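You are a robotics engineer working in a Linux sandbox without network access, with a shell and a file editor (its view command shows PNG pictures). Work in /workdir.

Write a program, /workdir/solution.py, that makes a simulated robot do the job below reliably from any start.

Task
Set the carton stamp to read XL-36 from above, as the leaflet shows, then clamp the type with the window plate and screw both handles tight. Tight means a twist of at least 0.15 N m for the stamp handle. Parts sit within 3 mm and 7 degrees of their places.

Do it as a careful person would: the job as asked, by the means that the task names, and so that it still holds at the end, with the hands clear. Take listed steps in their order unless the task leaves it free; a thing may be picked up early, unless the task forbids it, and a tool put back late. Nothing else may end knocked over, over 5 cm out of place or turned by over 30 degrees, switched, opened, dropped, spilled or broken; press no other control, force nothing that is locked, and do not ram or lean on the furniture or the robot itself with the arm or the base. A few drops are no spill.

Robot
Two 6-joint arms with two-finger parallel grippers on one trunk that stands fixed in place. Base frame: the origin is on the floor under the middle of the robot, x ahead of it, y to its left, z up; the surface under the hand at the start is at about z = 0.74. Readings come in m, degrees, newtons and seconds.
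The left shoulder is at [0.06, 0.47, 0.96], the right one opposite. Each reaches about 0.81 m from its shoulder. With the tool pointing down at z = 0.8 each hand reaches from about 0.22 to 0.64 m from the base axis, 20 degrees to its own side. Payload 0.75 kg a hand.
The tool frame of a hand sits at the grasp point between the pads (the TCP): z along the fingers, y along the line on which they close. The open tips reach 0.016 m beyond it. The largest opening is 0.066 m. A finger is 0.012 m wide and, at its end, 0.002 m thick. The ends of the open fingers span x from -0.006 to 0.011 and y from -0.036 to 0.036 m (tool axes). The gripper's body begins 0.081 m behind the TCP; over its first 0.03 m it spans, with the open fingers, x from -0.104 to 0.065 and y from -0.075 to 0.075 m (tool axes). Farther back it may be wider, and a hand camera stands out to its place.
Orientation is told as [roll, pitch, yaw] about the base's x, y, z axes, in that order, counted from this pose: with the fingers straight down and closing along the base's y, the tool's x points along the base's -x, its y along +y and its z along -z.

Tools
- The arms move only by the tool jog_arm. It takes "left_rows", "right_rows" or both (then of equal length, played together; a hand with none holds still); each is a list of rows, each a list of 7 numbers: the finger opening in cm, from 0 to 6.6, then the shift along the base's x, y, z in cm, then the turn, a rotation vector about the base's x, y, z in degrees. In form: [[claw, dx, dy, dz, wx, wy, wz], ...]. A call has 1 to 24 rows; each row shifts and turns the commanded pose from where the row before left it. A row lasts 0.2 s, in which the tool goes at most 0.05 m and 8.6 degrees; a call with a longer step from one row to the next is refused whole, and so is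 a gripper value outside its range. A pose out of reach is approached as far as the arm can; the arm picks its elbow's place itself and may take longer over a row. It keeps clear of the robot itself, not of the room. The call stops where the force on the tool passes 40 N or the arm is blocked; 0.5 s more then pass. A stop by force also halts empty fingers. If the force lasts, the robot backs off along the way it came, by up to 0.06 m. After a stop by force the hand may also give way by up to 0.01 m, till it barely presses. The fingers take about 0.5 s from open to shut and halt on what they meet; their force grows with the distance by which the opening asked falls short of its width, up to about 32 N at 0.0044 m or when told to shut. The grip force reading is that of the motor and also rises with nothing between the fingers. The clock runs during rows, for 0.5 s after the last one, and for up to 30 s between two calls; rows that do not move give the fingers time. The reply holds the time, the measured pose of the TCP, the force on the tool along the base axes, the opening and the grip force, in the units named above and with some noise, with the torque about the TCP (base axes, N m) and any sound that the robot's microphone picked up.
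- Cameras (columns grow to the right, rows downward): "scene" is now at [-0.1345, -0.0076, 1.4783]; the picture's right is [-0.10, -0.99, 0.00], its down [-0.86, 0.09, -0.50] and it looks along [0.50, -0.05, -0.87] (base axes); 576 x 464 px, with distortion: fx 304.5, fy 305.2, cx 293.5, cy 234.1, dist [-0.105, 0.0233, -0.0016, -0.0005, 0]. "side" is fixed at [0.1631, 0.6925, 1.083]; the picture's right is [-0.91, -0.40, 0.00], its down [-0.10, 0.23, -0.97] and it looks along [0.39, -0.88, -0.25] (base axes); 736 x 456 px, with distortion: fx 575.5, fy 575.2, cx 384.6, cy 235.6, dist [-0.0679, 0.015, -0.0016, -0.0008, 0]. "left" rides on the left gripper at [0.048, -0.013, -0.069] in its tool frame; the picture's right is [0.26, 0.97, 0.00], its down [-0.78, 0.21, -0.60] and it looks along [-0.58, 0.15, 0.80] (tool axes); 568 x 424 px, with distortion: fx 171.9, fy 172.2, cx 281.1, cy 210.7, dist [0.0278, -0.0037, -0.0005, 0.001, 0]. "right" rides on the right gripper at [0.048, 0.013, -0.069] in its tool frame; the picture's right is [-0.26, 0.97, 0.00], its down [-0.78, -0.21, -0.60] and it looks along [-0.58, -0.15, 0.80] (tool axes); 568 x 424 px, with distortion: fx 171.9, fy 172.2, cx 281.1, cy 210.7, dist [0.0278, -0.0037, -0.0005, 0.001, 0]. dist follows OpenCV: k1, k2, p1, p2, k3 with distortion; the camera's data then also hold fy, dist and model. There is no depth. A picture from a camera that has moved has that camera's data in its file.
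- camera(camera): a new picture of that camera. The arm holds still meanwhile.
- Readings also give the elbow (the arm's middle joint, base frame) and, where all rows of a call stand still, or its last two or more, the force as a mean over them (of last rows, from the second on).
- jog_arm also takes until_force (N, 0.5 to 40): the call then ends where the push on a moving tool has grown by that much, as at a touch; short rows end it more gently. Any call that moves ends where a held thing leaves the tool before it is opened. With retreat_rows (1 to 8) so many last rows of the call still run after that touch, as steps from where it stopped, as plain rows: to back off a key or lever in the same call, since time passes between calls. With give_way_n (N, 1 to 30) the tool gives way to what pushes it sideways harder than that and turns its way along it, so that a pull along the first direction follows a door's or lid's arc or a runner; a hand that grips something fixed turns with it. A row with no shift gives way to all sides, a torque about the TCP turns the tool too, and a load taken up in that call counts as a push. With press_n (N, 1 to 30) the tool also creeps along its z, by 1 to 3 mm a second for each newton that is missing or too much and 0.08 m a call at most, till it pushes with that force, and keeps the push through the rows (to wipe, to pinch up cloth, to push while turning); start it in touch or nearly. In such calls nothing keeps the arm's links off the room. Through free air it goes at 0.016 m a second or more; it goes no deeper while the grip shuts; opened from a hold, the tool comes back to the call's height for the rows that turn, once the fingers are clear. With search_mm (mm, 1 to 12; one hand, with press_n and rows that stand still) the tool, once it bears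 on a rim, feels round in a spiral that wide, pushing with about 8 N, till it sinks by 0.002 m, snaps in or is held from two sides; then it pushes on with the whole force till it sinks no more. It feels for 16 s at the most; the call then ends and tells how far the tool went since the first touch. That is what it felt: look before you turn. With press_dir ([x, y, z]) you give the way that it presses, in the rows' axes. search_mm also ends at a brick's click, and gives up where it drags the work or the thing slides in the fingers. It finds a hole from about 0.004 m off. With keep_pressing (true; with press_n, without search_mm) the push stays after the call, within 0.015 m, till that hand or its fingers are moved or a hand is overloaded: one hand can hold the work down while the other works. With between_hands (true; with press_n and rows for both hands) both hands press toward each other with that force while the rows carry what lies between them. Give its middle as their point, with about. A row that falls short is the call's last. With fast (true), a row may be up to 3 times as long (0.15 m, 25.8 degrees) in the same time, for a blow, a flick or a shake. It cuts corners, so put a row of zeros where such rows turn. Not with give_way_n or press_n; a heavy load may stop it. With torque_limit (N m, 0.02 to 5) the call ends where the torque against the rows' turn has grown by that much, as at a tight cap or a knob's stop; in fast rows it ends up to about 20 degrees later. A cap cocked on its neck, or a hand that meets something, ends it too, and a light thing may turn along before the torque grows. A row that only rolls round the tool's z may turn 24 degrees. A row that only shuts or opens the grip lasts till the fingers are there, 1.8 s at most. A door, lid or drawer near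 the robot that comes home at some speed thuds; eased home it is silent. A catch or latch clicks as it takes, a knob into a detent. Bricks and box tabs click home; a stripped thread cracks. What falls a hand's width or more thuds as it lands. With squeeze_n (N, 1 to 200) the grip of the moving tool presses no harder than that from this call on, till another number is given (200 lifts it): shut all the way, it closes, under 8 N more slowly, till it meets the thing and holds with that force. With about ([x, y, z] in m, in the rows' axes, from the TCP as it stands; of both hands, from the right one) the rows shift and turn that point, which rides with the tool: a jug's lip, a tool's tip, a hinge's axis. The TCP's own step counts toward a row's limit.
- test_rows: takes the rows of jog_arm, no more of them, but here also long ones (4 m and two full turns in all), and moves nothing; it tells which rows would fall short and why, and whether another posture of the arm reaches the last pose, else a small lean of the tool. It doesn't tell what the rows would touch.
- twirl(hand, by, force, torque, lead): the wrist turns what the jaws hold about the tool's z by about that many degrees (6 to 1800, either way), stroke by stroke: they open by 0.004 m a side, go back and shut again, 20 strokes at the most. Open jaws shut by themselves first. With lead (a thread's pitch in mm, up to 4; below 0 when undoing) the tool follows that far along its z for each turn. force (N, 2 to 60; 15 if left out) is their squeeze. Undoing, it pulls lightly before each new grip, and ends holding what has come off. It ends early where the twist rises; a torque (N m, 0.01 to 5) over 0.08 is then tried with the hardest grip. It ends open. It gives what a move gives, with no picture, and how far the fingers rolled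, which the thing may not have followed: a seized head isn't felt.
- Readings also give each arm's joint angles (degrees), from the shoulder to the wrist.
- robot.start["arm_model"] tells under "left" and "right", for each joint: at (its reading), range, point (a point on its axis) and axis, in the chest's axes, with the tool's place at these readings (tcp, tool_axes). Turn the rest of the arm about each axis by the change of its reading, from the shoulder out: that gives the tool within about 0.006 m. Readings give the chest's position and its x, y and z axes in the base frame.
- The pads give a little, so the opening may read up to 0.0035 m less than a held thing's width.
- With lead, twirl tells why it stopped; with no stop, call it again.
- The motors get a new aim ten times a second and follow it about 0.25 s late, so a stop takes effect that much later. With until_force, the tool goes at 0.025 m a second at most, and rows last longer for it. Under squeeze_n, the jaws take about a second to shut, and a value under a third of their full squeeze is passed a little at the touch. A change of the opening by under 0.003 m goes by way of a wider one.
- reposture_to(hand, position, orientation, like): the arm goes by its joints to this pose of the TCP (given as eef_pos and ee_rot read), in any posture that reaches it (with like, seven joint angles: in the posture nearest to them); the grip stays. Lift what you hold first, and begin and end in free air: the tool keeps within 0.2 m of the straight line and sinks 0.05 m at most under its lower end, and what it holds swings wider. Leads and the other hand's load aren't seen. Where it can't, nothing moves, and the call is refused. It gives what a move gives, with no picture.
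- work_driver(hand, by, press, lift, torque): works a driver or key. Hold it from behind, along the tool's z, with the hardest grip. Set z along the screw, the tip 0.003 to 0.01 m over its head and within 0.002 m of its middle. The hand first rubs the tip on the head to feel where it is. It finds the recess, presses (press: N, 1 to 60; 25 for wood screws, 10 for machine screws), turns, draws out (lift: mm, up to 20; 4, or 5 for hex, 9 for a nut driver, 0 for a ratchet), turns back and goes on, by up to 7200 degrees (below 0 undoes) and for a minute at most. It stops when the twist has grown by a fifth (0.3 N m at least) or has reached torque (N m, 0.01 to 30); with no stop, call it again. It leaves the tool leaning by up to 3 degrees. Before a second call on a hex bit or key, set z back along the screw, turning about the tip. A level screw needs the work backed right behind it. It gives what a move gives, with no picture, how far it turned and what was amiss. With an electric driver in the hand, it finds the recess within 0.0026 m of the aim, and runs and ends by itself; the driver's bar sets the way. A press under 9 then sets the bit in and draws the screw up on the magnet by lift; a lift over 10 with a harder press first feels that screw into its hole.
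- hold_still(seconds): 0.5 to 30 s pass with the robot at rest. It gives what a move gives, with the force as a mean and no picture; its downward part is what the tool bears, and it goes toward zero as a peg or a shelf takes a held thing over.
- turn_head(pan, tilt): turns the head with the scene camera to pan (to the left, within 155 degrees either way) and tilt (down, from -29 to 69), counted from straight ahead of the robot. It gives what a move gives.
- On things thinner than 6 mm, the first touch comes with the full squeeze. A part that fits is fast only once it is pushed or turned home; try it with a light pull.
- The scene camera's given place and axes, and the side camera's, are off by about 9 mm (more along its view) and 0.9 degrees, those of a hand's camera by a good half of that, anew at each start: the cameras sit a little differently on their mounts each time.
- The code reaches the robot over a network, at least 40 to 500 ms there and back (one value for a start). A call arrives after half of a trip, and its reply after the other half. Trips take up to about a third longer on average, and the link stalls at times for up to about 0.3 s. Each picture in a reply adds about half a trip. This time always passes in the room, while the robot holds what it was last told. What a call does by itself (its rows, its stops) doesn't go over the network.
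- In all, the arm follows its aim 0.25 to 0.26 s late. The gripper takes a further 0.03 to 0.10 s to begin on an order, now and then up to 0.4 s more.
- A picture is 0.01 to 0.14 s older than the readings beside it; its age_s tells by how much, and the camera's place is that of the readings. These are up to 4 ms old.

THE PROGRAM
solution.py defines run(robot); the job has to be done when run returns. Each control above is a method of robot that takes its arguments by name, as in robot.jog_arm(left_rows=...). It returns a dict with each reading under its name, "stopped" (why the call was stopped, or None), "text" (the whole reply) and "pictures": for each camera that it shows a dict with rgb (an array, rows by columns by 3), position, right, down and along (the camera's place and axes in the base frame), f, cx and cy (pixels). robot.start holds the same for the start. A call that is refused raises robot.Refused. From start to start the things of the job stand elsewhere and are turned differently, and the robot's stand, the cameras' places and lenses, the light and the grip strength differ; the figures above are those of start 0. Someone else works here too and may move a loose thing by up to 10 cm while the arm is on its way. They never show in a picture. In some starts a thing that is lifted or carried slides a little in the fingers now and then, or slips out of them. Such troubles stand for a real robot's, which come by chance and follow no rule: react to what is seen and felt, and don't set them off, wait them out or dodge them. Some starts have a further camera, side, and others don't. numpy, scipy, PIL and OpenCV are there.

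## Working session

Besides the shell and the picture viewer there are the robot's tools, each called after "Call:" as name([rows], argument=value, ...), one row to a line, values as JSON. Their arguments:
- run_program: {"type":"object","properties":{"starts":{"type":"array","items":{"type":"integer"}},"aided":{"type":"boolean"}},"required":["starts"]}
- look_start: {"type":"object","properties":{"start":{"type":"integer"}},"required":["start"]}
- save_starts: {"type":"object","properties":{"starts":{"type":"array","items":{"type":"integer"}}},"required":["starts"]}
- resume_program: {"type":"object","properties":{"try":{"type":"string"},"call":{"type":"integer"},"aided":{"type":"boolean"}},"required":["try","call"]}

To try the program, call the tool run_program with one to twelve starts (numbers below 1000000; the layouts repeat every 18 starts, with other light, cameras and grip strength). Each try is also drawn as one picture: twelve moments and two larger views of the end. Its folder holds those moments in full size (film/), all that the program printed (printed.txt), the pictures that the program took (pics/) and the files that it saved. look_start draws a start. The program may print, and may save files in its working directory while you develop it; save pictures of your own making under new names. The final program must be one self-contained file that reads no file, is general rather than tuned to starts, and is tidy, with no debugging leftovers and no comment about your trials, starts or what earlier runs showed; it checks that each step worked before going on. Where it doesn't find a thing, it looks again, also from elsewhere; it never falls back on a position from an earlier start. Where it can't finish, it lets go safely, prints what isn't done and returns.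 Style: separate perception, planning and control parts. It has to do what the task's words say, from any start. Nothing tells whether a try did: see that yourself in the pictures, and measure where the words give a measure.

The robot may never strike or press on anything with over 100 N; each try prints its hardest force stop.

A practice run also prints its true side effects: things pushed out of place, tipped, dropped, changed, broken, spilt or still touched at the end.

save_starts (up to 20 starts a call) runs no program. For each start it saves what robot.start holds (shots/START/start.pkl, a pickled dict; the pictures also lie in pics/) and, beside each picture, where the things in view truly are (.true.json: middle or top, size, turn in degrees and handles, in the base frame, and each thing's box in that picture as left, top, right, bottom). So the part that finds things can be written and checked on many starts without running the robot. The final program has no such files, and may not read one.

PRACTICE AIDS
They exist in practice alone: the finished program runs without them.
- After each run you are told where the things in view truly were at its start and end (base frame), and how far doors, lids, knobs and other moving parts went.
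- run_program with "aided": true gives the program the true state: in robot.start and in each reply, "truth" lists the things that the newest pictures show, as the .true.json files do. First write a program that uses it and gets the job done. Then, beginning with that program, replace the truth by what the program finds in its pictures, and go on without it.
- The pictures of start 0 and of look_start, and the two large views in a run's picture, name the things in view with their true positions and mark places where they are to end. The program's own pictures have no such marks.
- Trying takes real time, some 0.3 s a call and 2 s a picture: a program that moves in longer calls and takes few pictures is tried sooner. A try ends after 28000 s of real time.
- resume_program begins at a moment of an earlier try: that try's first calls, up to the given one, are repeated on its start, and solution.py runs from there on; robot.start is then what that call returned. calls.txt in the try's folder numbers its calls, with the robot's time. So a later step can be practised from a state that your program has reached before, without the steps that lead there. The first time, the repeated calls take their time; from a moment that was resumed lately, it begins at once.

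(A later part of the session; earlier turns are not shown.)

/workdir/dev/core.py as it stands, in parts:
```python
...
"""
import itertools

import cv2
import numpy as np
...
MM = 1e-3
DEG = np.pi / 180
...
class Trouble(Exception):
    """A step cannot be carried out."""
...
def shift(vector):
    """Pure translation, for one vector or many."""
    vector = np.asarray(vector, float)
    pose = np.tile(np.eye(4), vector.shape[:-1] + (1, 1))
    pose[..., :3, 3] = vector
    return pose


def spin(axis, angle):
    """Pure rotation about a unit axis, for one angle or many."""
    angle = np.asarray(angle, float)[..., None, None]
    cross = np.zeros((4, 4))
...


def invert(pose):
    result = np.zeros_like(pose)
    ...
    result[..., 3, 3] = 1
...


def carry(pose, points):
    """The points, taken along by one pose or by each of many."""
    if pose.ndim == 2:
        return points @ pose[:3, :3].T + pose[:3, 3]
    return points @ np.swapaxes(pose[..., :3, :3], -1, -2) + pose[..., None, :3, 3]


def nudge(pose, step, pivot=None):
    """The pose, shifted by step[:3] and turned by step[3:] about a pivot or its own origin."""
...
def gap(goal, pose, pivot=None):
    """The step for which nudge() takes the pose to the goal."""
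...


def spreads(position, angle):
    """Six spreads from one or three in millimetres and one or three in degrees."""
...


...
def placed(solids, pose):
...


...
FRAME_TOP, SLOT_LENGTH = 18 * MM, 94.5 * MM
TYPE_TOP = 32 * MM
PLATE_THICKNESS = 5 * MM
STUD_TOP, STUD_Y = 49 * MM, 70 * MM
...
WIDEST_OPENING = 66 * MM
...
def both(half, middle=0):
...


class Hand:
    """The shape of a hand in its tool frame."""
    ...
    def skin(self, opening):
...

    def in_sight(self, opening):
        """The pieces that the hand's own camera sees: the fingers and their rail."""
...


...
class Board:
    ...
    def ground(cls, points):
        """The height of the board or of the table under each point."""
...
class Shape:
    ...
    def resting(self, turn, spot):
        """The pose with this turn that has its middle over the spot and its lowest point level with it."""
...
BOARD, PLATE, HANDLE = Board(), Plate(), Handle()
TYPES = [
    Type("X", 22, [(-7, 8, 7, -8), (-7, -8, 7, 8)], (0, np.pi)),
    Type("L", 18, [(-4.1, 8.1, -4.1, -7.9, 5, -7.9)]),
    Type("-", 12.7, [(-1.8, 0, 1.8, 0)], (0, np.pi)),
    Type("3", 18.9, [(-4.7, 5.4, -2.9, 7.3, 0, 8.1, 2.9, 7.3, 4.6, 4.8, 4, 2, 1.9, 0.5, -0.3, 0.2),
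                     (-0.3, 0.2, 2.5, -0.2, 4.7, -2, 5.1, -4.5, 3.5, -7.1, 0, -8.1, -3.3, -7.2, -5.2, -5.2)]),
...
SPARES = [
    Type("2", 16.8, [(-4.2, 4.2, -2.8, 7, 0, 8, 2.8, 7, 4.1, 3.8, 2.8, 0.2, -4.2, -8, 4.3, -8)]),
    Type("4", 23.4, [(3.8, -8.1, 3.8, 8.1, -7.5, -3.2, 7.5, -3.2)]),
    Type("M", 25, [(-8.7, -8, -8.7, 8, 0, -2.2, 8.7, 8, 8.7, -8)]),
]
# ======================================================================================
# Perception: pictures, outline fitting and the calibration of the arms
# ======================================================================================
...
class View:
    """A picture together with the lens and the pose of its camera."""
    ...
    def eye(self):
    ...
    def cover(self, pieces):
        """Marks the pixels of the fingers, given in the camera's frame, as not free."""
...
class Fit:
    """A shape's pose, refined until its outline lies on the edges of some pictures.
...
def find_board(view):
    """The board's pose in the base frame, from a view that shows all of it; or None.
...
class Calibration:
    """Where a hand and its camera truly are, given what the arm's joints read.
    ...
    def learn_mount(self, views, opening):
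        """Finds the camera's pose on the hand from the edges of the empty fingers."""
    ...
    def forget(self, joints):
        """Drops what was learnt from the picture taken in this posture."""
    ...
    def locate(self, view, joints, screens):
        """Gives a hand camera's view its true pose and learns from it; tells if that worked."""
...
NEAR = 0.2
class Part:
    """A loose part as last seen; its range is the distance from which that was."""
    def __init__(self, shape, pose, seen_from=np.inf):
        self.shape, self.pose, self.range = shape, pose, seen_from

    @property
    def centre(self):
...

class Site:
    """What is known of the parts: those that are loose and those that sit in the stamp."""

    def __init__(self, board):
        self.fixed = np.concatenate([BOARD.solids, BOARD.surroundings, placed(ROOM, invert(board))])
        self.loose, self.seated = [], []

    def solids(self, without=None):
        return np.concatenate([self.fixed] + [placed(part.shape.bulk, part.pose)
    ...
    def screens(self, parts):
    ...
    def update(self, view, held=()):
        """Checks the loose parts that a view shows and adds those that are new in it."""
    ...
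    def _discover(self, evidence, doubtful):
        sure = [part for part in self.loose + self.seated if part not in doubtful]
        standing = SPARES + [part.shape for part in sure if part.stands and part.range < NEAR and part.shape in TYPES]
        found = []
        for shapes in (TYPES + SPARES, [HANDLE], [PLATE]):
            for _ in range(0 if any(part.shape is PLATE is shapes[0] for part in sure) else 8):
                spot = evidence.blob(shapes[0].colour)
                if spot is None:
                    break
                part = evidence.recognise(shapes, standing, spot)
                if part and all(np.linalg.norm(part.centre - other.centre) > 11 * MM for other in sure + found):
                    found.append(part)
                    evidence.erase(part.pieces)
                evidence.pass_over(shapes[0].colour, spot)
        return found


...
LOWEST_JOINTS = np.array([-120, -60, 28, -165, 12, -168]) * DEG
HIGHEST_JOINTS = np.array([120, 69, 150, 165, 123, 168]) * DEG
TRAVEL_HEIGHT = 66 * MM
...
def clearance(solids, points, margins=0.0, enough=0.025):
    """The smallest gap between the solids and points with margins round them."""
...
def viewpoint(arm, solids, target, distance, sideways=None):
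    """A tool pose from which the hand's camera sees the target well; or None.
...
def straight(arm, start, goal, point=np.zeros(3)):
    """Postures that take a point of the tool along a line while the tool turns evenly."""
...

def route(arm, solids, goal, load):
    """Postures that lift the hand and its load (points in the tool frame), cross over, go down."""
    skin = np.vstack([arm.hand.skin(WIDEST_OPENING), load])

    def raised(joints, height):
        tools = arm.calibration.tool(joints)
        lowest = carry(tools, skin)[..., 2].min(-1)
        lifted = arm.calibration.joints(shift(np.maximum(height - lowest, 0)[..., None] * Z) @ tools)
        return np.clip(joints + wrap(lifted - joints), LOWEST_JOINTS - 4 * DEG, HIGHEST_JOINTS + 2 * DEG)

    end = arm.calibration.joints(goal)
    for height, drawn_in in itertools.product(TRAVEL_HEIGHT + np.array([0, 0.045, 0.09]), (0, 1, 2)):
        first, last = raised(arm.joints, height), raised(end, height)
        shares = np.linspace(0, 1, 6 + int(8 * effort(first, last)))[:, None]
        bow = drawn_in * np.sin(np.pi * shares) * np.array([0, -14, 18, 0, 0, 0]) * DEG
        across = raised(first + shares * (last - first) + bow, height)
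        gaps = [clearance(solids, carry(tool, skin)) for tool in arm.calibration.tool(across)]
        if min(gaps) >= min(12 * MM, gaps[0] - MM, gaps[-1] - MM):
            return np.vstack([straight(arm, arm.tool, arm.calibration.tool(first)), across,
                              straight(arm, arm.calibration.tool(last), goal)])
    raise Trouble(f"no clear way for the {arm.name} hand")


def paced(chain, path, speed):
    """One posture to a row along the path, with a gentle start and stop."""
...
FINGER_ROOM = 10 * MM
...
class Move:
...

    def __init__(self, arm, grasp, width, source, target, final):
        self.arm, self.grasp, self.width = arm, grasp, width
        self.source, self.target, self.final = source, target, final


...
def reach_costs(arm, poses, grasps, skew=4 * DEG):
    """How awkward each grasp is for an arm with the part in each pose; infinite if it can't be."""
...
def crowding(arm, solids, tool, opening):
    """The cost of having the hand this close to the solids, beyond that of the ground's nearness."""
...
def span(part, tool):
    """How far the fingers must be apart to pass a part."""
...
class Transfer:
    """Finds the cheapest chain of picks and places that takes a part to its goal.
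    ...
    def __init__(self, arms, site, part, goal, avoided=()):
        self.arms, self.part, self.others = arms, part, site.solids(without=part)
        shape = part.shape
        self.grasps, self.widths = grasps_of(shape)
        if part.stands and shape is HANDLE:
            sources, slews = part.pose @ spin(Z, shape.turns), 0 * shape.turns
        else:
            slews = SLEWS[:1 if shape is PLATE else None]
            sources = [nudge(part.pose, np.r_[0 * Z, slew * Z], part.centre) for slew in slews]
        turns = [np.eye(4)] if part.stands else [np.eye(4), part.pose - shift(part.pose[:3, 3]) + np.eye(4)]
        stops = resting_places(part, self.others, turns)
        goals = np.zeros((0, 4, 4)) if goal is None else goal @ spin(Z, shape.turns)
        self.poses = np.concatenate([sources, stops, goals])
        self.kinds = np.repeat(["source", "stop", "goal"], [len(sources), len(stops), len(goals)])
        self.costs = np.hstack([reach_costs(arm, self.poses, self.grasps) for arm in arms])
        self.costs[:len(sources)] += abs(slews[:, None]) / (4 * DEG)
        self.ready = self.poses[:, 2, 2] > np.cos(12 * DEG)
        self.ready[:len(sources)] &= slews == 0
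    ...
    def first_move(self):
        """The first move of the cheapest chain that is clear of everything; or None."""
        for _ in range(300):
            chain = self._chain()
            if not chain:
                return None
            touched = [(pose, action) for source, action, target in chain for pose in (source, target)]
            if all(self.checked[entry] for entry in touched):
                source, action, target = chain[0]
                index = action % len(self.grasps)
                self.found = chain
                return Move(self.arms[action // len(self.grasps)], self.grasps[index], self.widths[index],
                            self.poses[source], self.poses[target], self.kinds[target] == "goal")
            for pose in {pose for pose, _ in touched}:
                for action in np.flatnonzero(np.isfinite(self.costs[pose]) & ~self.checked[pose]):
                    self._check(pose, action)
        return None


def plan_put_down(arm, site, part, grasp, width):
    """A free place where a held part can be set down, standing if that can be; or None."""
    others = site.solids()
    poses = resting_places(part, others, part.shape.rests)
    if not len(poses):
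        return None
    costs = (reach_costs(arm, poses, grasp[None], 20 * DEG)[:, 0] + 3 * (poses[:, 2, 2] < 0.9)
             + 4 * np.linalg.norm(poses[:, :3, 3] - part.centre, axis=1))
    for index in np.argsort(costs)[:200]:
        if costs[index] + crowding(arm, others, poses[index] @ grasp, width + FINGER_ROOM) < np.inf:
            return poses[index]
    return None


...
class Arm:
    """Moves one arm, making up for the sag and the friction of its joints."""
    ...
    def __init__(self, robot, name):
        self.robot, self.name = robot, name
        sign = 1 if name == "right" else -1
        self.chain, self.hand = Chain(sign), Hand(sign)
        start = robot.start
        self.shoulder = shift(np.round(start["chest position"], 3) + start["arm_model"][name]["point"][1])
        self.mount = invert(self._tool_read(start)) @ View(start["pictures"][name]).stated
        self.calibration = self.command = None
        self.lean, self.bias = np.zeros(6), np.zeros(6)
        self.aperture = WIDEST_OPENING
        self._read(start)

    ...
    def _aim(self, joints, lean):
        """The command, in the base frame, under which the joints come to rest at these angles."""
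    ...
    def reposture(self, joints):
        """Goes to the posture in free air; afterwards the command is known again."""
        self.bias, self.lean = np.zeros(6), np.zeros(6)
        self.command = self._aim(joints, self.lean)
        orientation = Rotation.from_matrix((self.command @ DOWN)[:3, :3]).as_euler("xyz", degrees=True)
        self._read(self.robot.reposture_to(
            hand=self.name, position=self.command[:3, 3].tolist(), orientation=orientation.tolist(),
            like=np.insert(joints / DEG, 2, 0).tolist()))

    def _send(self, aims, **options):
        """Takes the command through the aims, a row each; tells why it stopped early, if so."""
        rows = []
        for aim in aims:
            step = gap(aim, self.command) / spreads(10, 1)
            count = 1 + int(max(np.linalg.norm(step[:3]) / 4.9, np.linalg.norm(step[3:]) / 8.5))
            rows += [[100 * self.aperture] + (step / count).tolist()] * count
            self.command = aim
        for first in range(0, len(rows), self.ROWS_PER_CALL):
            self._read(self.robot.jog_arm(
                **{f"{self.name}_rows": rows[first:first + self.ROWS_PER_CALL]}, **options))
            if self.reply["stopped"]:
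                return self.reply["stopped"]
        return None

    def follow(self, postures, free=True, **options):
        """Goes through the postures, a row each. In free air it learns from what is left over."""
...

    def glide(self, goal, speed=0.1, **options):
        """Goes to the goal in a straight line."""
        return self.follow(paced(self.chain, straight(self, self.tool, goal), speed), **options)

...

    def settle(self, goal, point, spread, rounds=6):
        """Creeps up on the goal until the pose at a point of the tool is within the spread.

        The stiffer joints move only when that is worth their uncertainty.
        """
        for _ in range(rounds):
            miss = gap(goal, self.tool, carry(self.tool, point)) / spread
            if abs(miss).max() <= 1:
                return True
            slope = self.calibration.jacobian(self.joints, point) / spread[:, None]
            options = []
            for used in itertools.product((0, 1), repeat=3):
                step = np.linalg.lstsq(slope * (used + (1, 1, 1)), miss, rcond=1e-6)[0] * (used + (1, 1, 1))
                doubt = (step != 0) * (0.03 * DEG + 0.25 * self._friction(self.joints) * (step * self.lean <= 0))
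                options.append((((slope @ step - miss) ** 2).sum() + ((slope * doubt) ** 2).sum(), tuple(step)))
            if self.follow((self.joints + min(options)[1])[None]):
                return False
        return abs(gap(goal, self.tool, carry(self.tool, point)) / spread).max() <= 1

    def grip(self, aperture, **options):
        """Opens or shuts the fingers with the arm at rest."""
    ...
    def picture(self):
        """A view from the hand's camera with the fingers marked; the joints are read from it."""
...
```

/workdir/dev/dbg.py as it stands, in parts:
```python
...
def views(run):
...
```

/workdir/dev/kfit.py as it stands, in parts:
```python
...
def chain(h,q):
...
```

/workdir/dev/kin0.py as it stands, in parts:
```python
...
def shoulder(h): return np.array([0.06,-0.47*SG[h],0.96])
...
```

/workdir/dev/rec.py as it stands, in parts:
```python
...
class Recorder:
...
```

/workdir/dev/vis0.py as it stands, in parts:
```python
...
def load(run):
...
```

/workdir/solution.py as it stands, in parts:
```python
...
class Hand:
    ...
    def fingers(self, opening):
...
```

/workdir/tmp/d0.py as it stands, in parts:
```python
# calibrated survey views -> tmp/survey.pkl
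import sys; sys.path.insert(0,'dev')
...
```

```bash
cd /workdir && python - <<'EOF'
s=open('/workdir/src/g_control.py').read()
s=s.replace('''        self.lean, self.bias = np.zeros(6), np.zeros(6)
        self.aperture''','''        self.lean, self.bias, self.adrift = np.zeros(6), np.zeros(6), False
        self.aperture''')
s=s.replace('''        self.bias, self.lean = np.zeros(6), np.zeros(6)
        self.command = self._aim(joints, self.lean)
''','''        self.bias, self.lean, self.adrift = np.zeros(6), np.zeros(6), False
        self.command = self._aim(joints, self.lean)
''')
s=s.replace('''            if self.reply["stopped"]:
                return''','''            if self.reply["stopped"]:
                self.command, self.adrift = self._aim(self.joints, 0 * self.lean), True
                return''')
a=s.index("    def glide("); b=s.index("    def settle(")
s=s[:a]+'''    def go(self, postures, free=True):
        stopped = self.follow(postures, free)
        if stopped:
            raise Trouble(f"the {self.name} arm stopped: {stopped}")

    def glide(self, goal, speed=0.1, free=True):
        """Goes to the goal in a straight line."""
        self.go(paced(self.chain, straight(self, self.tool, goal), speed), free)

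    def travel(self, path, speed=0.2):
        """Goes along a path that ends in free air."""
        self.bias *= 0.5
        self.go(paced(self.chain, path, speed))
        if self.adrift:
            self.reposture(path[-1])

'''+s[b:]
s=s.replace('''            if self.follow((self.joints + min(options)[1])[None]):
                return False
''','''            self.go((self.joints + min(options)[1])[None])
''')
s+='''

class Hold:
    """A part between the fingers of a hand."""

    PADS = np.array([4, 0, 9]) * MM

    def __init__(self, arm, part, width):
        self.arm, self.shape, self.width = arm, part.shape, width
        self.grasp = invert(part.pose) @ arm.tool

    @property
    def part(self):
        return Part(self.shape, self.arm.tool @ invert(self.grasp))

    @property
    def firm(self):
        return self.arm.opening > 0.6 * min(self.width, TYPES[2].width)

    def measure(self, view, screens):
        """Finds out from a view of the hand's camera how the part sits; tells if that worked."""
        tool = view.pose @ invert(self.arm.calibration.mount)
        fit = find_held(self.shape, tool @ invert(self.grasp), tool @ shift(self.PADS), view, screens)
        if fit:
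            self.grasp = invert(fit.pose) @ self.arm.tool
        return fit is not None

    def move(self, pose, speed=0.04, free=True):
        self.arm.glide(pose @ self.grasp, speed, free)

    def settle(self, pose, spread):
        """Brings the origin of the part to the pose, as exactly as the joints allow."""
        self.arm.settle(pose @ self.grasp, invert(self.grasp)[:3, 3], spread)
'''
open('/workdir/src/g_control.py','w').write(s)

s=open('/workdir/src/d_parts.py').read()
s=s.replace('''class Site:''','''def find_held(shape, pose, pads, view, screens):
    """The fit of a part that was last at this pose between the pads and may have slid; or None."""
    axes = np.kron(np.eye(2), pads[:3, :3])

    def fit(step, spread):
        return Fit(shape, nudge(pose, axes @ step, pads[:3, 3]), [view], axes @ np.diag(spread ** 2) @ axes.T,
                   (4, 3, 2, 1.5), screens, pads[:3, 3], pose)

    still = fit(np.zeros(6), spreads(1, 1))
    shifts, turns = ((0,), (0,)) if still.share > 0.85 else (both(0, 0)[:1] + both(5 * MM), (0,) + both(14 * DEG))
    slid = max((fit(np.array([x, 0, z, 0, turn, 0]), spreads((5, 1, 5), (4, 12, 6)))
                for x in shifts for z in shifts for turn in turns), key=lambda fit: fit.matched)
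    best = slid if slid.matched > 1.06 * still.matched else still
    trace("held", shape.name, "%.2f/%d %.2f/%d" % (still.share, still.matched, slid.share, slid.matched), axes.T @ gap(still.pose, pose, pads[:3, 3]) / spreads(1, 1), axes.T @ gap(slid.pose, pose, pads[:3, 3]) / spreads(1, 1), best is slid)
    return best if best.share > 0.5 else None


def find_seated(part, view, screens):
    """The fit of a part that was last at its pose in the stamp; or None."""
    fits = [Fit(part.shape, shift(step * Y) @ part.pose, [view], spreads((1.5, 3, 1.5), 3), (4, 3, 2, 1.5), screens,
                part.centre, part.pose) for step in (0,) + both(3 * MM)]
    best = max(fits, key=lambda fit: fit.matched)
    trace("seated", part.shape.name, "%.2f/%d" % (best.share, best.matched), best.pose[:3, 3] / MM, gap(best.pose, part.pose)[3:] / DEG)
    return best if best.share > 0.5 and best.matched > 12 else None


class Site:''')
s=s.replace("(both(0, 0)[:1] + both(5 * MM), (0,)","((0,) + both(5 * MM), (0,)")
s=s.replace('''        self.shape, self.pose, self.range = shape, pose, seen_from
''','''        self.shape, self.pose, self.range = shape, pose, seen_from
        self.inspected = self.visited = False
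''')
s=s.replace("if part.stands and part.range < NEAR and part.shape in TYPES]","if part.stands and part.inspected and part.shape in TYPES]")
open('/workdir/src/d_parts.py','w').write(s)

s=open('/workdir/src/e_motion.py').read()
s=s.replace('''def route(''','''def hovering(arm, tool, load=np.zeros((0, 3))):
    """The tool pose, raised until the hand and its load are at the height for travelling."""
    lowest = carry(tool, np.vstack([arm.hand.skin(0), load]))[:, 2].min()
    return shift(max(TRAVEL_HEIGHT - lowest, 0) * Z) @ tool


def route(''')
open('/workdir/src/e_motion.py','w').write(s)
EOF
cat > src/h_workcell.py <<'EOF'
# ======================================================================================
# Control: looking, picking up and setting down
# ======================================================================================

class Workcell:
    """Both arms at the board. One works at a time while the other is parked."""

    PARKED = np.array([5, -10, 105, 0, 85, 5]) * DEG
    HEAD_POSES = [(0, 50), (0, 58), (-15, 50), (15, 50), (0, 42)]
    FIRST_LOOKS = [(-0.03, 0.08, 0.27), (-0.06, 0.17, 0.2), (0, 0.03, 0.19), (0.02, 0.13, 0.23), (-0.07, 0.05, 0.21)]
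    OVERVIEWS = [(-0.12, 0), (0.08, 0), (-0.15, -0.2), (0.08, -0.25), (-0.05, -0.38), (-0.22, -0.35),
                 (-0.15, 0.2), (0.1, 0.25), (-0.03, 0.38), (-0.24, 0)]

    def __init__(self, robot):
        self.robot = robot
        self.arms = [Arm(robot, name) for name in ("left", "right")]
        self.site = self.active = self.hold = None
        self.last_seen = {}

    def get_ready(self):
        """Finds the board, calibrates both arms on it and takes stock of the parts."""
        for arm in self.arms:
            arm.reposture(self.PARKED)
        for pan, tilt in self.HEAD_POSES:
            self.robot.turn_head(pan=pan, tilt=tilt)
            board = find_board(View(self.robot.camera(camera="scene")["pictures"]["scene"]))
            if board is not None:
                break
        else:
            raise Trouble("the stamp is not in sight")
        self.site = Site(board)
        for arm in self.arms:
            arm.calibration = Calibration(arm.chain, invert(board) @ arm.shoulder, arm.mount)
        for arm in self.arms:
            self._calibrate(arm)

    def _calibrate(self, arm):
        shots, calibration = [], arm.calibration
        for x, y, distance in self.FIRST_LOOKS:
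            tool = viewpoint(arm, self.site.solids(), np.array([x, -y * arm.chain.sign, 0]), distance)
            if tool is not None:
                self.go(arm, tool)
                shots.append((arm.picture(), arm.joints))
            if len(shots) < 3 or not calibration.learn_mount([view for view, _ in shots], arm.opening):
                continue
            located = []
            for view, joints in shots * 2:
                self._cover(arm, view)
                calibration.forget(joints)
                located.append(calibration.locate(view, joints, self.site.screens(self.site.loose)))
            good = [view for (view, _), found in zip(shots, located[len(shots):]) if found]
            if len(good) >= 3:
                for view in good:
                    self.site.update(view)
                trace("calibrated", arm.name, len(shots), calibration.errors[:6] / DEG, calibration.errors[12:15] / MM)
                return
        raise Trouble(f"the {arm.name} hand's camera cannot find the stamp")

    @staticmethod
    def _cover(arm, view):
        view.cover([carry(invert(arm.calibration.mount), piece) for piece in arm.hand.in_sight(arm.opening)])

    def _load(self):
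        return carry(invert(self.hold.grasp), self.hold.shape.skin) if self.hold else np.zeros((0, 3))

    def park(self):
        if self.active:
            self.go(self.active, self.active.calibration.tool(self.PARKED))
            self.active = None

    def go(self, arm, tool):
        """Takes a hand over everything to a pose in free air."""
        if self.active is not arm:
            self.park()
        self.active = arm
        arm.travel(route(arm, self.site.solids(), tool, self._load()), 0.15 if self.hold else 0.25)

    def rise(self):
        """Lifts the working hand straight up, clear of everything loose."""
        arm = self.active
        arm.go(paced(arm.chain, lifting(arm, hovering(arm, arm.tool, self._load())), 0.08))

    def look(self, take_stock=True):
        """Takes a picture with the working hand and learns what it can; gives the view."""
        arm, site = self.active, self.site
        if self.hold and not self.hold.firm:
            raise Trouble(f"the {self.hold.shape.name} slipped out")
        view = arm.picture()
        self._cover(arm, view)
        held = [self.hold.part] if self.hold else []
        before = arm.tool
        view.located = arm.calibration.locate(view, arm.joints, site.screens(site.loose + site.seated + held))
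        trace("look", view, arm, view.located, gap(view.pose, before @ arm.calibration.mount) / spreads(1, 1))
        if self.hold:
            self.hold.seen = self.hold.measure(view, site.screens(site.seated))
        if take_stock:
            site.update(view, [self.hold.part] if self.hold else [])
        return view

    def look_at(self, target, distance, sideways=None):
        """Looks at a point with the handier of the two hands; gives the view or None."""
        def remoteness(arm):
            return np.linalg.norm((arm.calibration.shoulder[:3, 3] - target)[:2]) - 0.1 * (arm is self.active)

        for arm in sorted(self.arms, key=remoteness):
            tool = viewpoint(arm, self.site.solids(), target, distance, sideways)
            if tool is not None:
                arm.aperture = WIDEST_OPENING
                self.go(arm, tool)
                return self.look()
        return None

    def _inspect(self, part):
        """Recognises a part afresh from close by."""
        part.range, part.visited = np.inf, True
        self.look_at(part.centre, 0.125)
        for other in self.site.loose:
            if other.range < NEAR + 0.02 and np.linalg.norm(other.centre - part.centre) < 0.03:
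                other.inspected = other.visited = True

    def find(self, shape):
        """The loose part of this shape or, if that may be it, a type that has to be stood up first."""
        overviews = [np.array([x, y, 0]) for x, y in self.OVERVIEWS]
        for target in ([self.last_seen[shape]] if shape in self.last_seen else []) + overviews + [None]:
            for _ in range(12):
                alike = [part for part in self.site.loose if part.shape.colour == shape.colour
                         and (part.inspected or not part.visited)
                         and (part.shape is shape or not (part.inspected and part.stands))]
                if not alike:
                    break
                part = min(alike, key=lambda part: (not part.stands, part.shape is not shape, not part.inspected))
                if part.inspected:
                    return part
                self._inspect(part)
            if target is not None:
                self.look_at(target, 0.19)
        raise Trouble(f"the {shape.name} is not to be found")

    def pick(self, part, move):
        """Picks a part up, unless a last look shows that the move has to be planned anew."""
        arm, planned, tool = move.arm, part.pose, move.source @ move.grasp
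        narrowest = (move.width if part.shape is PLATE else span(part, tool)) + FINGER_ROOM
        roomy = crowding(arm, self.site.solids(None if part.shape is PLATE else part), tool, narrowest + 8 * MM) < 1
        arm.aperture = min(narrowest + 8 * MM * roomy, WIDEST_OPENING)
        self.go(arm, hovering(arm, tool))
        self.look()
        tool = part.pose @ invert(planned) @ tool
        if (part not in self.site.loose or np.linalg.norm(part.centre - carry(planned, part.shape.centre)) > 6 * MM
                or crowding(arm, self.site.solids(part), tool, narrowest - 2 * MM) == np.inf):
            return False
        arm.glide(shift(7 * MM * Z) @ tool, 0.07)
        arm.glide(tool, 0.03)
        arm.settle(tool, Hold.PADS, spreads(1.2, 1.5), 2)
        trace("at grasp", gap(arm.tool, tool) / spreads(1, 1))
        if np.linalg.norm(gap(arm.tool, tool)[:3]) > 4.5 * MM:
            raise Trouble(f"something keeps the fingers from the {part.shape.name}")
        arm.grip(0)
        self.last_seen[part.shape] = part.centre
        hold = Hold(arm, part, move.width)
        trace("gripped", arm.opening / MM, move.width / MM)
        if not (hold.firm and arm.opening < narrowest - 5 * MM):
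            part.inspected = part.visited = False
            raise Trouble(f"the fingers missed the {part.shape.name}")
        self.site.loose.remove(part)
        self.hold = hold
        self.rise()
        return True

    def carry_over(self, pose):
        """Brings the held part over a place and looks how it sits in the fingers."""
        hold = self.hold
        self.go(hold.arm, hovering(hold.arm, pose @ hold.grasp, self._load()))
        self.look()

    def can_place(self, pose):
        """Whether the hand can bring the part to the pose as it holds it now."""
        hold = self.hold
        return (reach_costs(hold.arm, pose[None], hold.grasp[None], 20 * DEG)[0, 0]
                + crowding(hold.arm, self.site.solids(), pose @ hold.grasp, hold.width + FINGER_ROOM - 2 * MM)) < np.inf

    def release(self):
        """Opens the fingers and lifts the hand; gives the part that it leaves."""
        hold, part = self.hold, self.hold.part
        self.last_seen[part.shape] = part.centre
        self.hold = None
        hold.arm.grip(min(hold.arm.opening + FINGER_ROOM, WIDEST_OPENING))
        self.rise()
        return part

    def set_down(self, pose=None):
        """Sets the held part down in this pose or, failing that, wherever there is room."""
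        hold = self.hold
        for _ in range(4):
            if pose is None:
                pose = plan_put_down(hold.arm, self.site, hold.part, hold.grasp, hold.width)
            if pose is None:
                break
            self.carry_over(pose)
            others = np.concatenate([BOARD.solids[:0]] + [placed(part.shape.bulk, part.pose) for part in self.site.loose])
            if self.can_place(pose) and clearance(others, carry(pose, hold.shape.skin)) > 3 * MM:
                hold.move(shift(8 * MM * Z) @ pose, 0.07)
                hold.move(shift(-1.5 * MM * Z) @ pose, 0.02, free=False)
                trace("set down", gap(hold.part.pose, pose) / spreads(1, 1))
                part = self.release()
                part.pose = hold.shape.resting(pose @ shift(-carry(invert(pose), 0 * Z) * 0) - shift(pose[:3, 3]) + np.eye(4), np.r_[part.centre[:2], BOARD.ground(part.centre)])
                self.site.loose.append(part)
                return part
            pose = None
        raise Trouble(f"there is no room to set the {hold.shape.name} down")

    def recover(self):
        """After a mishap: sets down what is still held and lifts the open hand."""
        arm = self.active
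        if self.hold and self.hold.firm:
            self.rise()
            self.set_down()
        elif arm:
            if self.hold:
                self.last_seen[self.hold.shape] = self.hold.part.centre * (1, 1, 0)
                self.hold = None
            arm.grip(min(max(arm.aperture, arm.opening + FINGER_ROOM), WIDEST_OPENING))
            self.rise()
EOF
cat > src/i_job.py <<'EOF'
# ======================================================================================
# The job
# ======================================================================================

class Job:
    """Sets the types, lays the plate on them and screws the handles down."""

    PLATE_TOP = TYPE_TOP + PLATE_THICKNESS
    THREAD_START, THREAD_PITCH = 42.5 * MM, 1 * MM
    SEARCH = np.array([(0, 0), (-1, 0), (1, 0), (0, -1), (0, 1), (-2, 0), (2, 0)]) * 1.3 * MM

    def __init__(self, robot):
        self.cell, self.refused = Workcell(robot), robot.Refused
        self.handles = []

    def steps(self):
        """The steps of the job in their order, each with its name."""
        steps = [("finding the stamp", self.cell.get_ready)]
        edge = SLOT_LENGTH / 2
        for shape in TYPES:
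            place = shift((edge - shape.width / 2) * Y) @ spin(Z, -np.pi / 2)
            steps.append((f"setting the type {shape.name}", partial(self.install, shape, place, self.set_type)))
            edge -= shape.width + 0.15 * MM
        steps.append(("laying the window plate", partial(self.install, PLATE, shift(TYPE_TOP * Z), self.lay_plate)))
        for side, y in (("left", STUD_Y), ("right", -STUD_Y)):
            steps.append((f"fitting the {side} handle",
                          partial(self.install, HANDLE, shift([0, y, self.THREAD_START]), self.fit_handle)))
        return steps + [("screwing the handles tight", self.screw_down)]

    def install(self, shape, place, seat):
        """Brings the part of a shape to its place, by as many regrasps as that needs."""
        cell, avoided, mishaps = self.cell, [], 0
        for _ in range(24):
            try:
                if mishaps:
                    cell.recover()
                part = cell.find(shape)
                raised = shift(3 * MM * Z * (shape is PLATE)) @ place
                part, move = plan_move(cell.arms, cell.site, part, raised, avoided)
                trace("move", part.shape.name, move.arm.name, move.final, part.centre / MM, part.stands, move.target[:3, 3] / MM)
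                avoided.append((move.arm, move.source @ move.grasp))
                if not cell.pick(part, move):
                    avoided.pop()
                    continue
                if move.final:
                    return seat(shift(place[:3, 3] - move.target[:3, 3]) @ move.target)
                avoided.clear()
                left = cell.set_down(move.target)
                left.inspected = left.visited = part.stands and move.square
            except (Trouble, self.refused) as trouble:
                trace("mishap", trouble)
                mishaps += 1
                if mishaps > 6:
                    raise
        raise Trouble(f"the {shape.name} does not get to its place")

    def enter(self, place, rim, spread, approach=np.zeros(3)):
        """Brings the foot of the held part over its place, and just past a rim of this height."""
        cell, hold = self.cell, self.cell.hold

        def at(height, offset):
            return shift(np.r_[offset[:2], height - place[2, 3]]) @ place

        cell.carry_over(at(place[2, 3], approach))
        if not (hold.seen and cell.can_place(at(max(place[2, 3], rim - 14 * MM), approach))):
            raise Trouble(f"the {hold.shape.name} sits badly in the fingers")
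        hold.move(at(rim + 4 * MM, approach), 0.05)
        cell.look(take_stock=False)
        for offset in self.SEARCH:
            hold.settle(at(rim + 2.5 * MM, offset), spread)
            trace("aligned", gap(hold.part.pose, at(rim + 2.5 * MM, offset)) / spreads(1, 1))
            hold.move(at(rim - 5.5 * MM, offset), 0.012, free=False)
            trace("lowered", gap(hold.part.pose, at(rim, 0 * offset)) / spreads(1, 1))
            cell.look(take_stock=False)
            foot = hold.shape.corners[hold.shape.corners[:, 2] == 0]
            trace("foot", carry(hold.part.pose, foot)[:, 2].max() / MM - rim / MM)
            if carry(hold.part.pose, foot)[:, 2].max() < rim - 2.2 * MM:
                return
            hold.move(at(rim + 4 * MM, offset), 0.02)
        raise Trouble(f"the {hold.shape.name} does not go in")

    def accept(self, part, place, slack):
        """Checks with a look that the part just released sits in its place."""
        site = self.cell.site
        site.seated.append(part)
        view = self.cell.look(take_stock=False)
        fit = find_seated(part, view, site.screens(site.seated[:-1]))
        if fit is None or (abs(gap(fit.pose, place)) > slack).any():
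            site.seated.pop()
            raise Trouble(f"the {part.shape.name} is not in its place")
        part.pose, part.inspected = fit.pose, True

    def set_type(self, place):
        """Lowers the held type into the slot with some room and slides it up to the one before."""
        hold = self.cell.hold
        room = min((place[1, 3] - hold.shape.width / 2 + SLOT_LENGTH / 2) / 2, 4 * MM)
        entry = shift(-room * Y) @ place
        self.enter(entry, FRAME_TOP, spreads((0.5, 0.5 if room < 2 * MM else 1.2, 1.2), 1), (room - 4 * MM) * Y)
        hold.move(shift(0.5 * MM * Z) @ entry, 0.03, free=False)
        hold.move(shift([0, 2 * MM if room > 2 * MM else 0, -MM]) @ place, 0.015, free=False)
        trace("slid", gap(hold.part.pose, place) / spreads(1, 1))
        self.accept(self.cell.release(), place, spreads((2, 2.5, 2), 5))

    def lay_plate(self, place):
        """Threads the held plate on both studs and lets it down on the types."""
        hold = self.cell.hold
        self.enter(place, STUD_TOP, spreads((0.4, 0.4, 1), (0.5, 1, 0.25)))
        hold.move(shift(3.5 * MM * Z) @ place, 0.02, free=False)
        trace("plate down", gap(hold.part.pose, place) / spreads(1, 1))
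        part = self.cell.release()
        part.pose = place
        self.accept(part, place, spreads(2, (1.5, 4, 3)))

    def fit_handle(self, place):
        """Puts the held handle on its stud."""
        hold = self.cell.hold
        self.enter(place, STUD_TOP, spreads((0.4, 0.4, 1), (1.2, 1.2, 10)))
        hold.move(shift(-MM * Z) @ place, 0.012, free=False)
        trace("handle down", gap(hold.part.pose, place) / spreads(1, 1))
        part = self.cell.release()
        part.pose = place
        self.accept(part, place, spreads((2.5, 2.5, 3), (8, 8, 180)))
        self.handles.append(part)

    def screw_down(self):
        pass


def run(robot):
    job = Job(robot)
    steps = job.steps()
    for index, (name, step) in enumerate(steps):
        try:
            trace("step", name)
            step()
        except (Trouble, robot.Refused) as trouble:
            print(f"Stopped because {trouble}. Not done: {'; '.join(name for name, _ in steps[index:])}.")
            break
    job.cell.recover()
    job.cell.park()
EOF
python - <<'EOF'
s=open('/workdir/src/a_base.py').read()
s=s.replace("import itertools\n","import itertools\nfrom functools import partial\n")
s=s.replace('''def carry(pose''','''def turn_of(pose):
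    """The rotation of a pose alone."""
    return shift(-pose[:3, 3]) @ pose


def carry(pose''')
open('/workdir/src/a_base.py','w').write(s)
s=open('/workdir/src/h_workcell.py').read()
a=s.index("                part.pose = hold.shape.resting("); b=s.index("                self.site.loose.append(part)")
s=s[:a]+"                part.pose = shift((part.centre - carry(pose, part.shape.centre)) * (1, 1, 0)) @ pose\n"+s[b:]
open('/workdir/src/h_workcell.py','w').write(s)
s=open('/workdir/src/f_planner.py').read()
s=s.replace("part.pose - shift(part.pose[:3, 3]) + np.eye(4)","turn_of(part.pose)")
s=s.replace('''    def __init__(self, arm, grasp, width, source, target, final):
        self.arm, self.grasp, self.width = arm, grasp, width
        self.source, self.target, self.final = source, target, final
''','''    def __init__(self, arm, grasp, width, source, target, square, final):
        self.arm, self.grasp, self.width = arm, grasp, width
        self.source, self.target, self.square, self.final = source, target, square, final
''').replace('''self.poses[source], self.poses[target], self.kinds''','''self.poses[source], self.poses[target], self.ready[source], self.kinds''')
s=s.replace('''def plan_put_down(''','''def plan_move(arms, site, part, goal, avoided):
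    """The part to move next and its move: towards the goal, or else a neighbour out of the way."""
    neighbours = sorted((other for other in site.loose if other is not part and other.shape not in SPARES
                         and np.linalg.norm(other.centre - part.centre) < 0.08),
                        key=lambda other: np.linalg.norm(other.centre - part.centre))
    for moved, place in [(part, goal)] + [(other, None) for other in neighbours]:
        move = Transfer(arms, site, moved, place, avoided).first_move()
        if move:
            return moved, move
    part.inspected = part.visited = False
    raise Trouble(f"the {part.shape.name} is out of reach")


def plan_put_down(''')
open('/workdir/src/f_planner.py','w').write(s)
s=open('/workdir/src/e_motion.py').read()
s=s.replace('''def hovering(''','''def lifting(arm, goal):
    """Postures straight up to a goal, as nearly as the joints' limits allow."""
    return np.clip(straight(arm, arm.tool, goal), np.minimum(LOWEST_JOINTS - 4 * DEG, arm.joints),
                   np.maximum(HIGHEST_JOINTS + 2 * DEG, arm.joints))


def hovering(''')
open('/workdir/src/e_motion.py','w').write(s)
open('/workdir/build.py','w').write('''import glob,sys,re
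text='\\n\\n\\n'.join(open(f).read().strip('\\n') for f in sorted(glob.glob('/workdir/src/*.py')))+'\\n'
open('/workdir/dev/core.py','w').write(text+'\\n\\ndef trace(*a): pass\\n')
if len(sys.argv)>1 and sys.argv[1]=='final':
    text=''.join(l for l in text.splitlines(True) if not re.match(r'\\s*trace\\(',l) and not l.rstrip().endswith('# dev'))
    open('/workdir/solution.py','w').write(text)
elif len(sys.argv)>1: open('/workdir/solution.py','w').write(text+'\\n\\n'+open('/workdir/dev/rec.py').read()+'\\n\\n'+open(sys.argv[1]).read())
''')
EOF
sed -i 's/        before = arm.tool$/        before = arm.tool  # dev/' src/h_workcell.py; sed -i 's/                self.found = chain$/                self.found = chain  # dev/' src/f_planner.py
cat > dev/t.py <<'EOF'
# tracing tail: trace() goes to trace.txt, views to views.pkl, job state to state_N.pkl
np.set_printoptions(precision=1,suppress=True,linewidth=220)
import os as _os, traceback as _tb
_R=None; _F=open('trace.txt','w'); _V=[]; _J=[]; _t0=_time.time()
def trace(tag,*a):
    if tag=='look':
        v,arm=a[:2]; h=_J[0].cell.hold; site=_J[0].cell.site
        _V.append(dict(n=_R.n,pose=v.pose,tool=arm.tool,opening=arm.opening,mount=arm.calibration.mount,ok=a[2],held=h and (h.shape.name,h.part.pose),loose=[(p.shape.name,p.pose,p.range) for p in site.loose],seated=[(p.shape.name,p.pose) for p in site.seated]))
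        _pickle.dump(_V,open('views.pkl','wb')); a=(len(_V)-1,arm.name[0])+a[2:]
    if tag in('step','move','mishap'): save_state()
    print(f"{_R.n:4d} {_R.last['time']:5.0f} {tag}",*[np.round(x,1) if isinstance(x,(float,np.floating)) else x for x in a],file=_F,flush=True)
_SH={s.name:s for s in [HANDLE,PLATE]+TYPES+SPARES}
class _P(_pickle.Pickler):
    def persistent_id(s,o):
        if o is _R: return 'robot'
        if o is _R.Refused: return 'refused'
        if isinstance(o,Shape): return 'shape'+o.name
        if isinstance(o,Hand): return 'hand%d'%(o is _J[0].cell.arms[1].hand)
        if isinstance(o,dict) and 'pictures' in o: return 'reply'
        if type(o) in (Job,Workcell,Arm,Chain,Calibration,Site,Part,Hold) and not getattr(s,'skip',0): return None
class _U(_pickle.Unpickler):
    def persistent_load(s,k): return _R if k=='robot' else _R.Refused if k=='refused' else _R.start if k=='reply' else Hand(1 if k=='hand1' else -1) if k[:4]=='hand' else _SH[k[5:]]
    def find_class(s,m,n): return globals()[n] if n in('Job','Workcell','Arm','Chain','Calibration','Site','Part','Hold') else super().find_class(m,n)
def save_state():
    import sys,types
    m=sys.modules.setdefault(Job.__module__,types.ModuleType(Job.__module__))
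    for k in('Job','Workcell','Arm','Chain','Calibration','Site','Part','Hold'): setattr(m,k,globals()[k])
    _P(open(f'state_{_R.n}.pkl','wb')).dump(_J[0])
_run=run; _init=Job.__init__
def _job_init(s,robot): _init(s,robot); _J.append(s)
Job.__init__=_job_init
def resume(path):
    job=_U(open(path,'rb')).load(); _J.append(job); return job
def run(robot):
    global _R
    _R=Recorder(robot)
    try: (main if 'main' in globals() else _run)(_R)
    except Exception: print(_tb.format_exc()[-900:]); print(_tb.format_exc(),file=_F,flush=True)
    L=open('trace.txt').read().splitlines()
    print('calls',_R.n,'sim',_R.last['time'],'real %.0f'%(_time.time()-_t0),'mishaps',[l[11:70] for l in L if ' mishap ' in l])
EOF
python build.py dev/t.py && python -c "
import ast;ast.parse(open('/workdir/solution.py').read())"
```

```text
(no output)
```

Call:
run_program(starts=[2], aided=true)

```text
start 2: the program ran to its end; ended at 641 s after 318 calls; force stops 0; side effects: none; picture: runs/018_start2/film.png
truly, at the start (base frame, m): letter x type middle [0.389, -0.068, 0.767], turned 73.0 degrees; letter l type middle [0.415, -0.145, 0.767], turned 13.0 degrees; dash type middle [0.357, -0.116, 0.756], turned -45.0 degrees; figure three type middle [0.658, 0.15, 0.756], turned 171.0 degrees; figure six type middle [0.385, 0.15, 0.756], turned -85.0 degrees; window plate middle [0.64, -0.19, 0.763], turned -90.0 degrees; stamp handle middle [0.383, 0.009, 0.775], turned 72.0 degrees; stamp handle middle [0.393, -0.235, 0.775], turned -10.0 degrees; figure two type middle [0.455, 0.02, 0.767], turned -90.0 degrees; figure four type middle [0.535, 0.02, 0.767], turned -90.0 degrees; letter m type middle [0.615, 0.02, 0.767], turned -90.0 degrees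; stamp frame middle [0.52, -0.12, 0.775], turned -90.0 degrees; stamp board middle [0.54, -0.12, 0.75], turned -90.0 degrees
truly, at the end (base frame, m): letter x type middle [0.52, -0.084, 0.767], turned -90.0 degrees; letter l type middle [0.52, -0.104, 0.767], turned -90.0 degrees; dash type middle [0.52, -0.119, 0.767], turned 90.0 degrees; figure three type middle [0.52, -0.136, 0.767], turned -90.0 degrees; figure six type middle [0.385, 0.15, 0.756], turned -85.0 degrees; window plate middle [0.64, -0.19, 0.763], turned -90.0 degrees; stamp handle middle [0.383, 0.009, 0.775], turned 72.0 degrees; stamp handle middle [0.393, -0.235, 0.775], turned -10.0 degrees
Stopped because the 6 is not to be found. Not done: setting the type 6; laying the window plate; fitting the left handle; fitting the right handle; screwing the handles tight.
calls 318 sim 641.2 real 407 mishaps ['mishap the 6 is not to be found', 'mishap the 6 is not to be found', 'mishap the 6 is not to be found', 'mishap the 6 is not to be found', 'mishap the 6 is not to be found', 'mishap the 6 is not to be found', 'mishap the 6 is not to be found']
```

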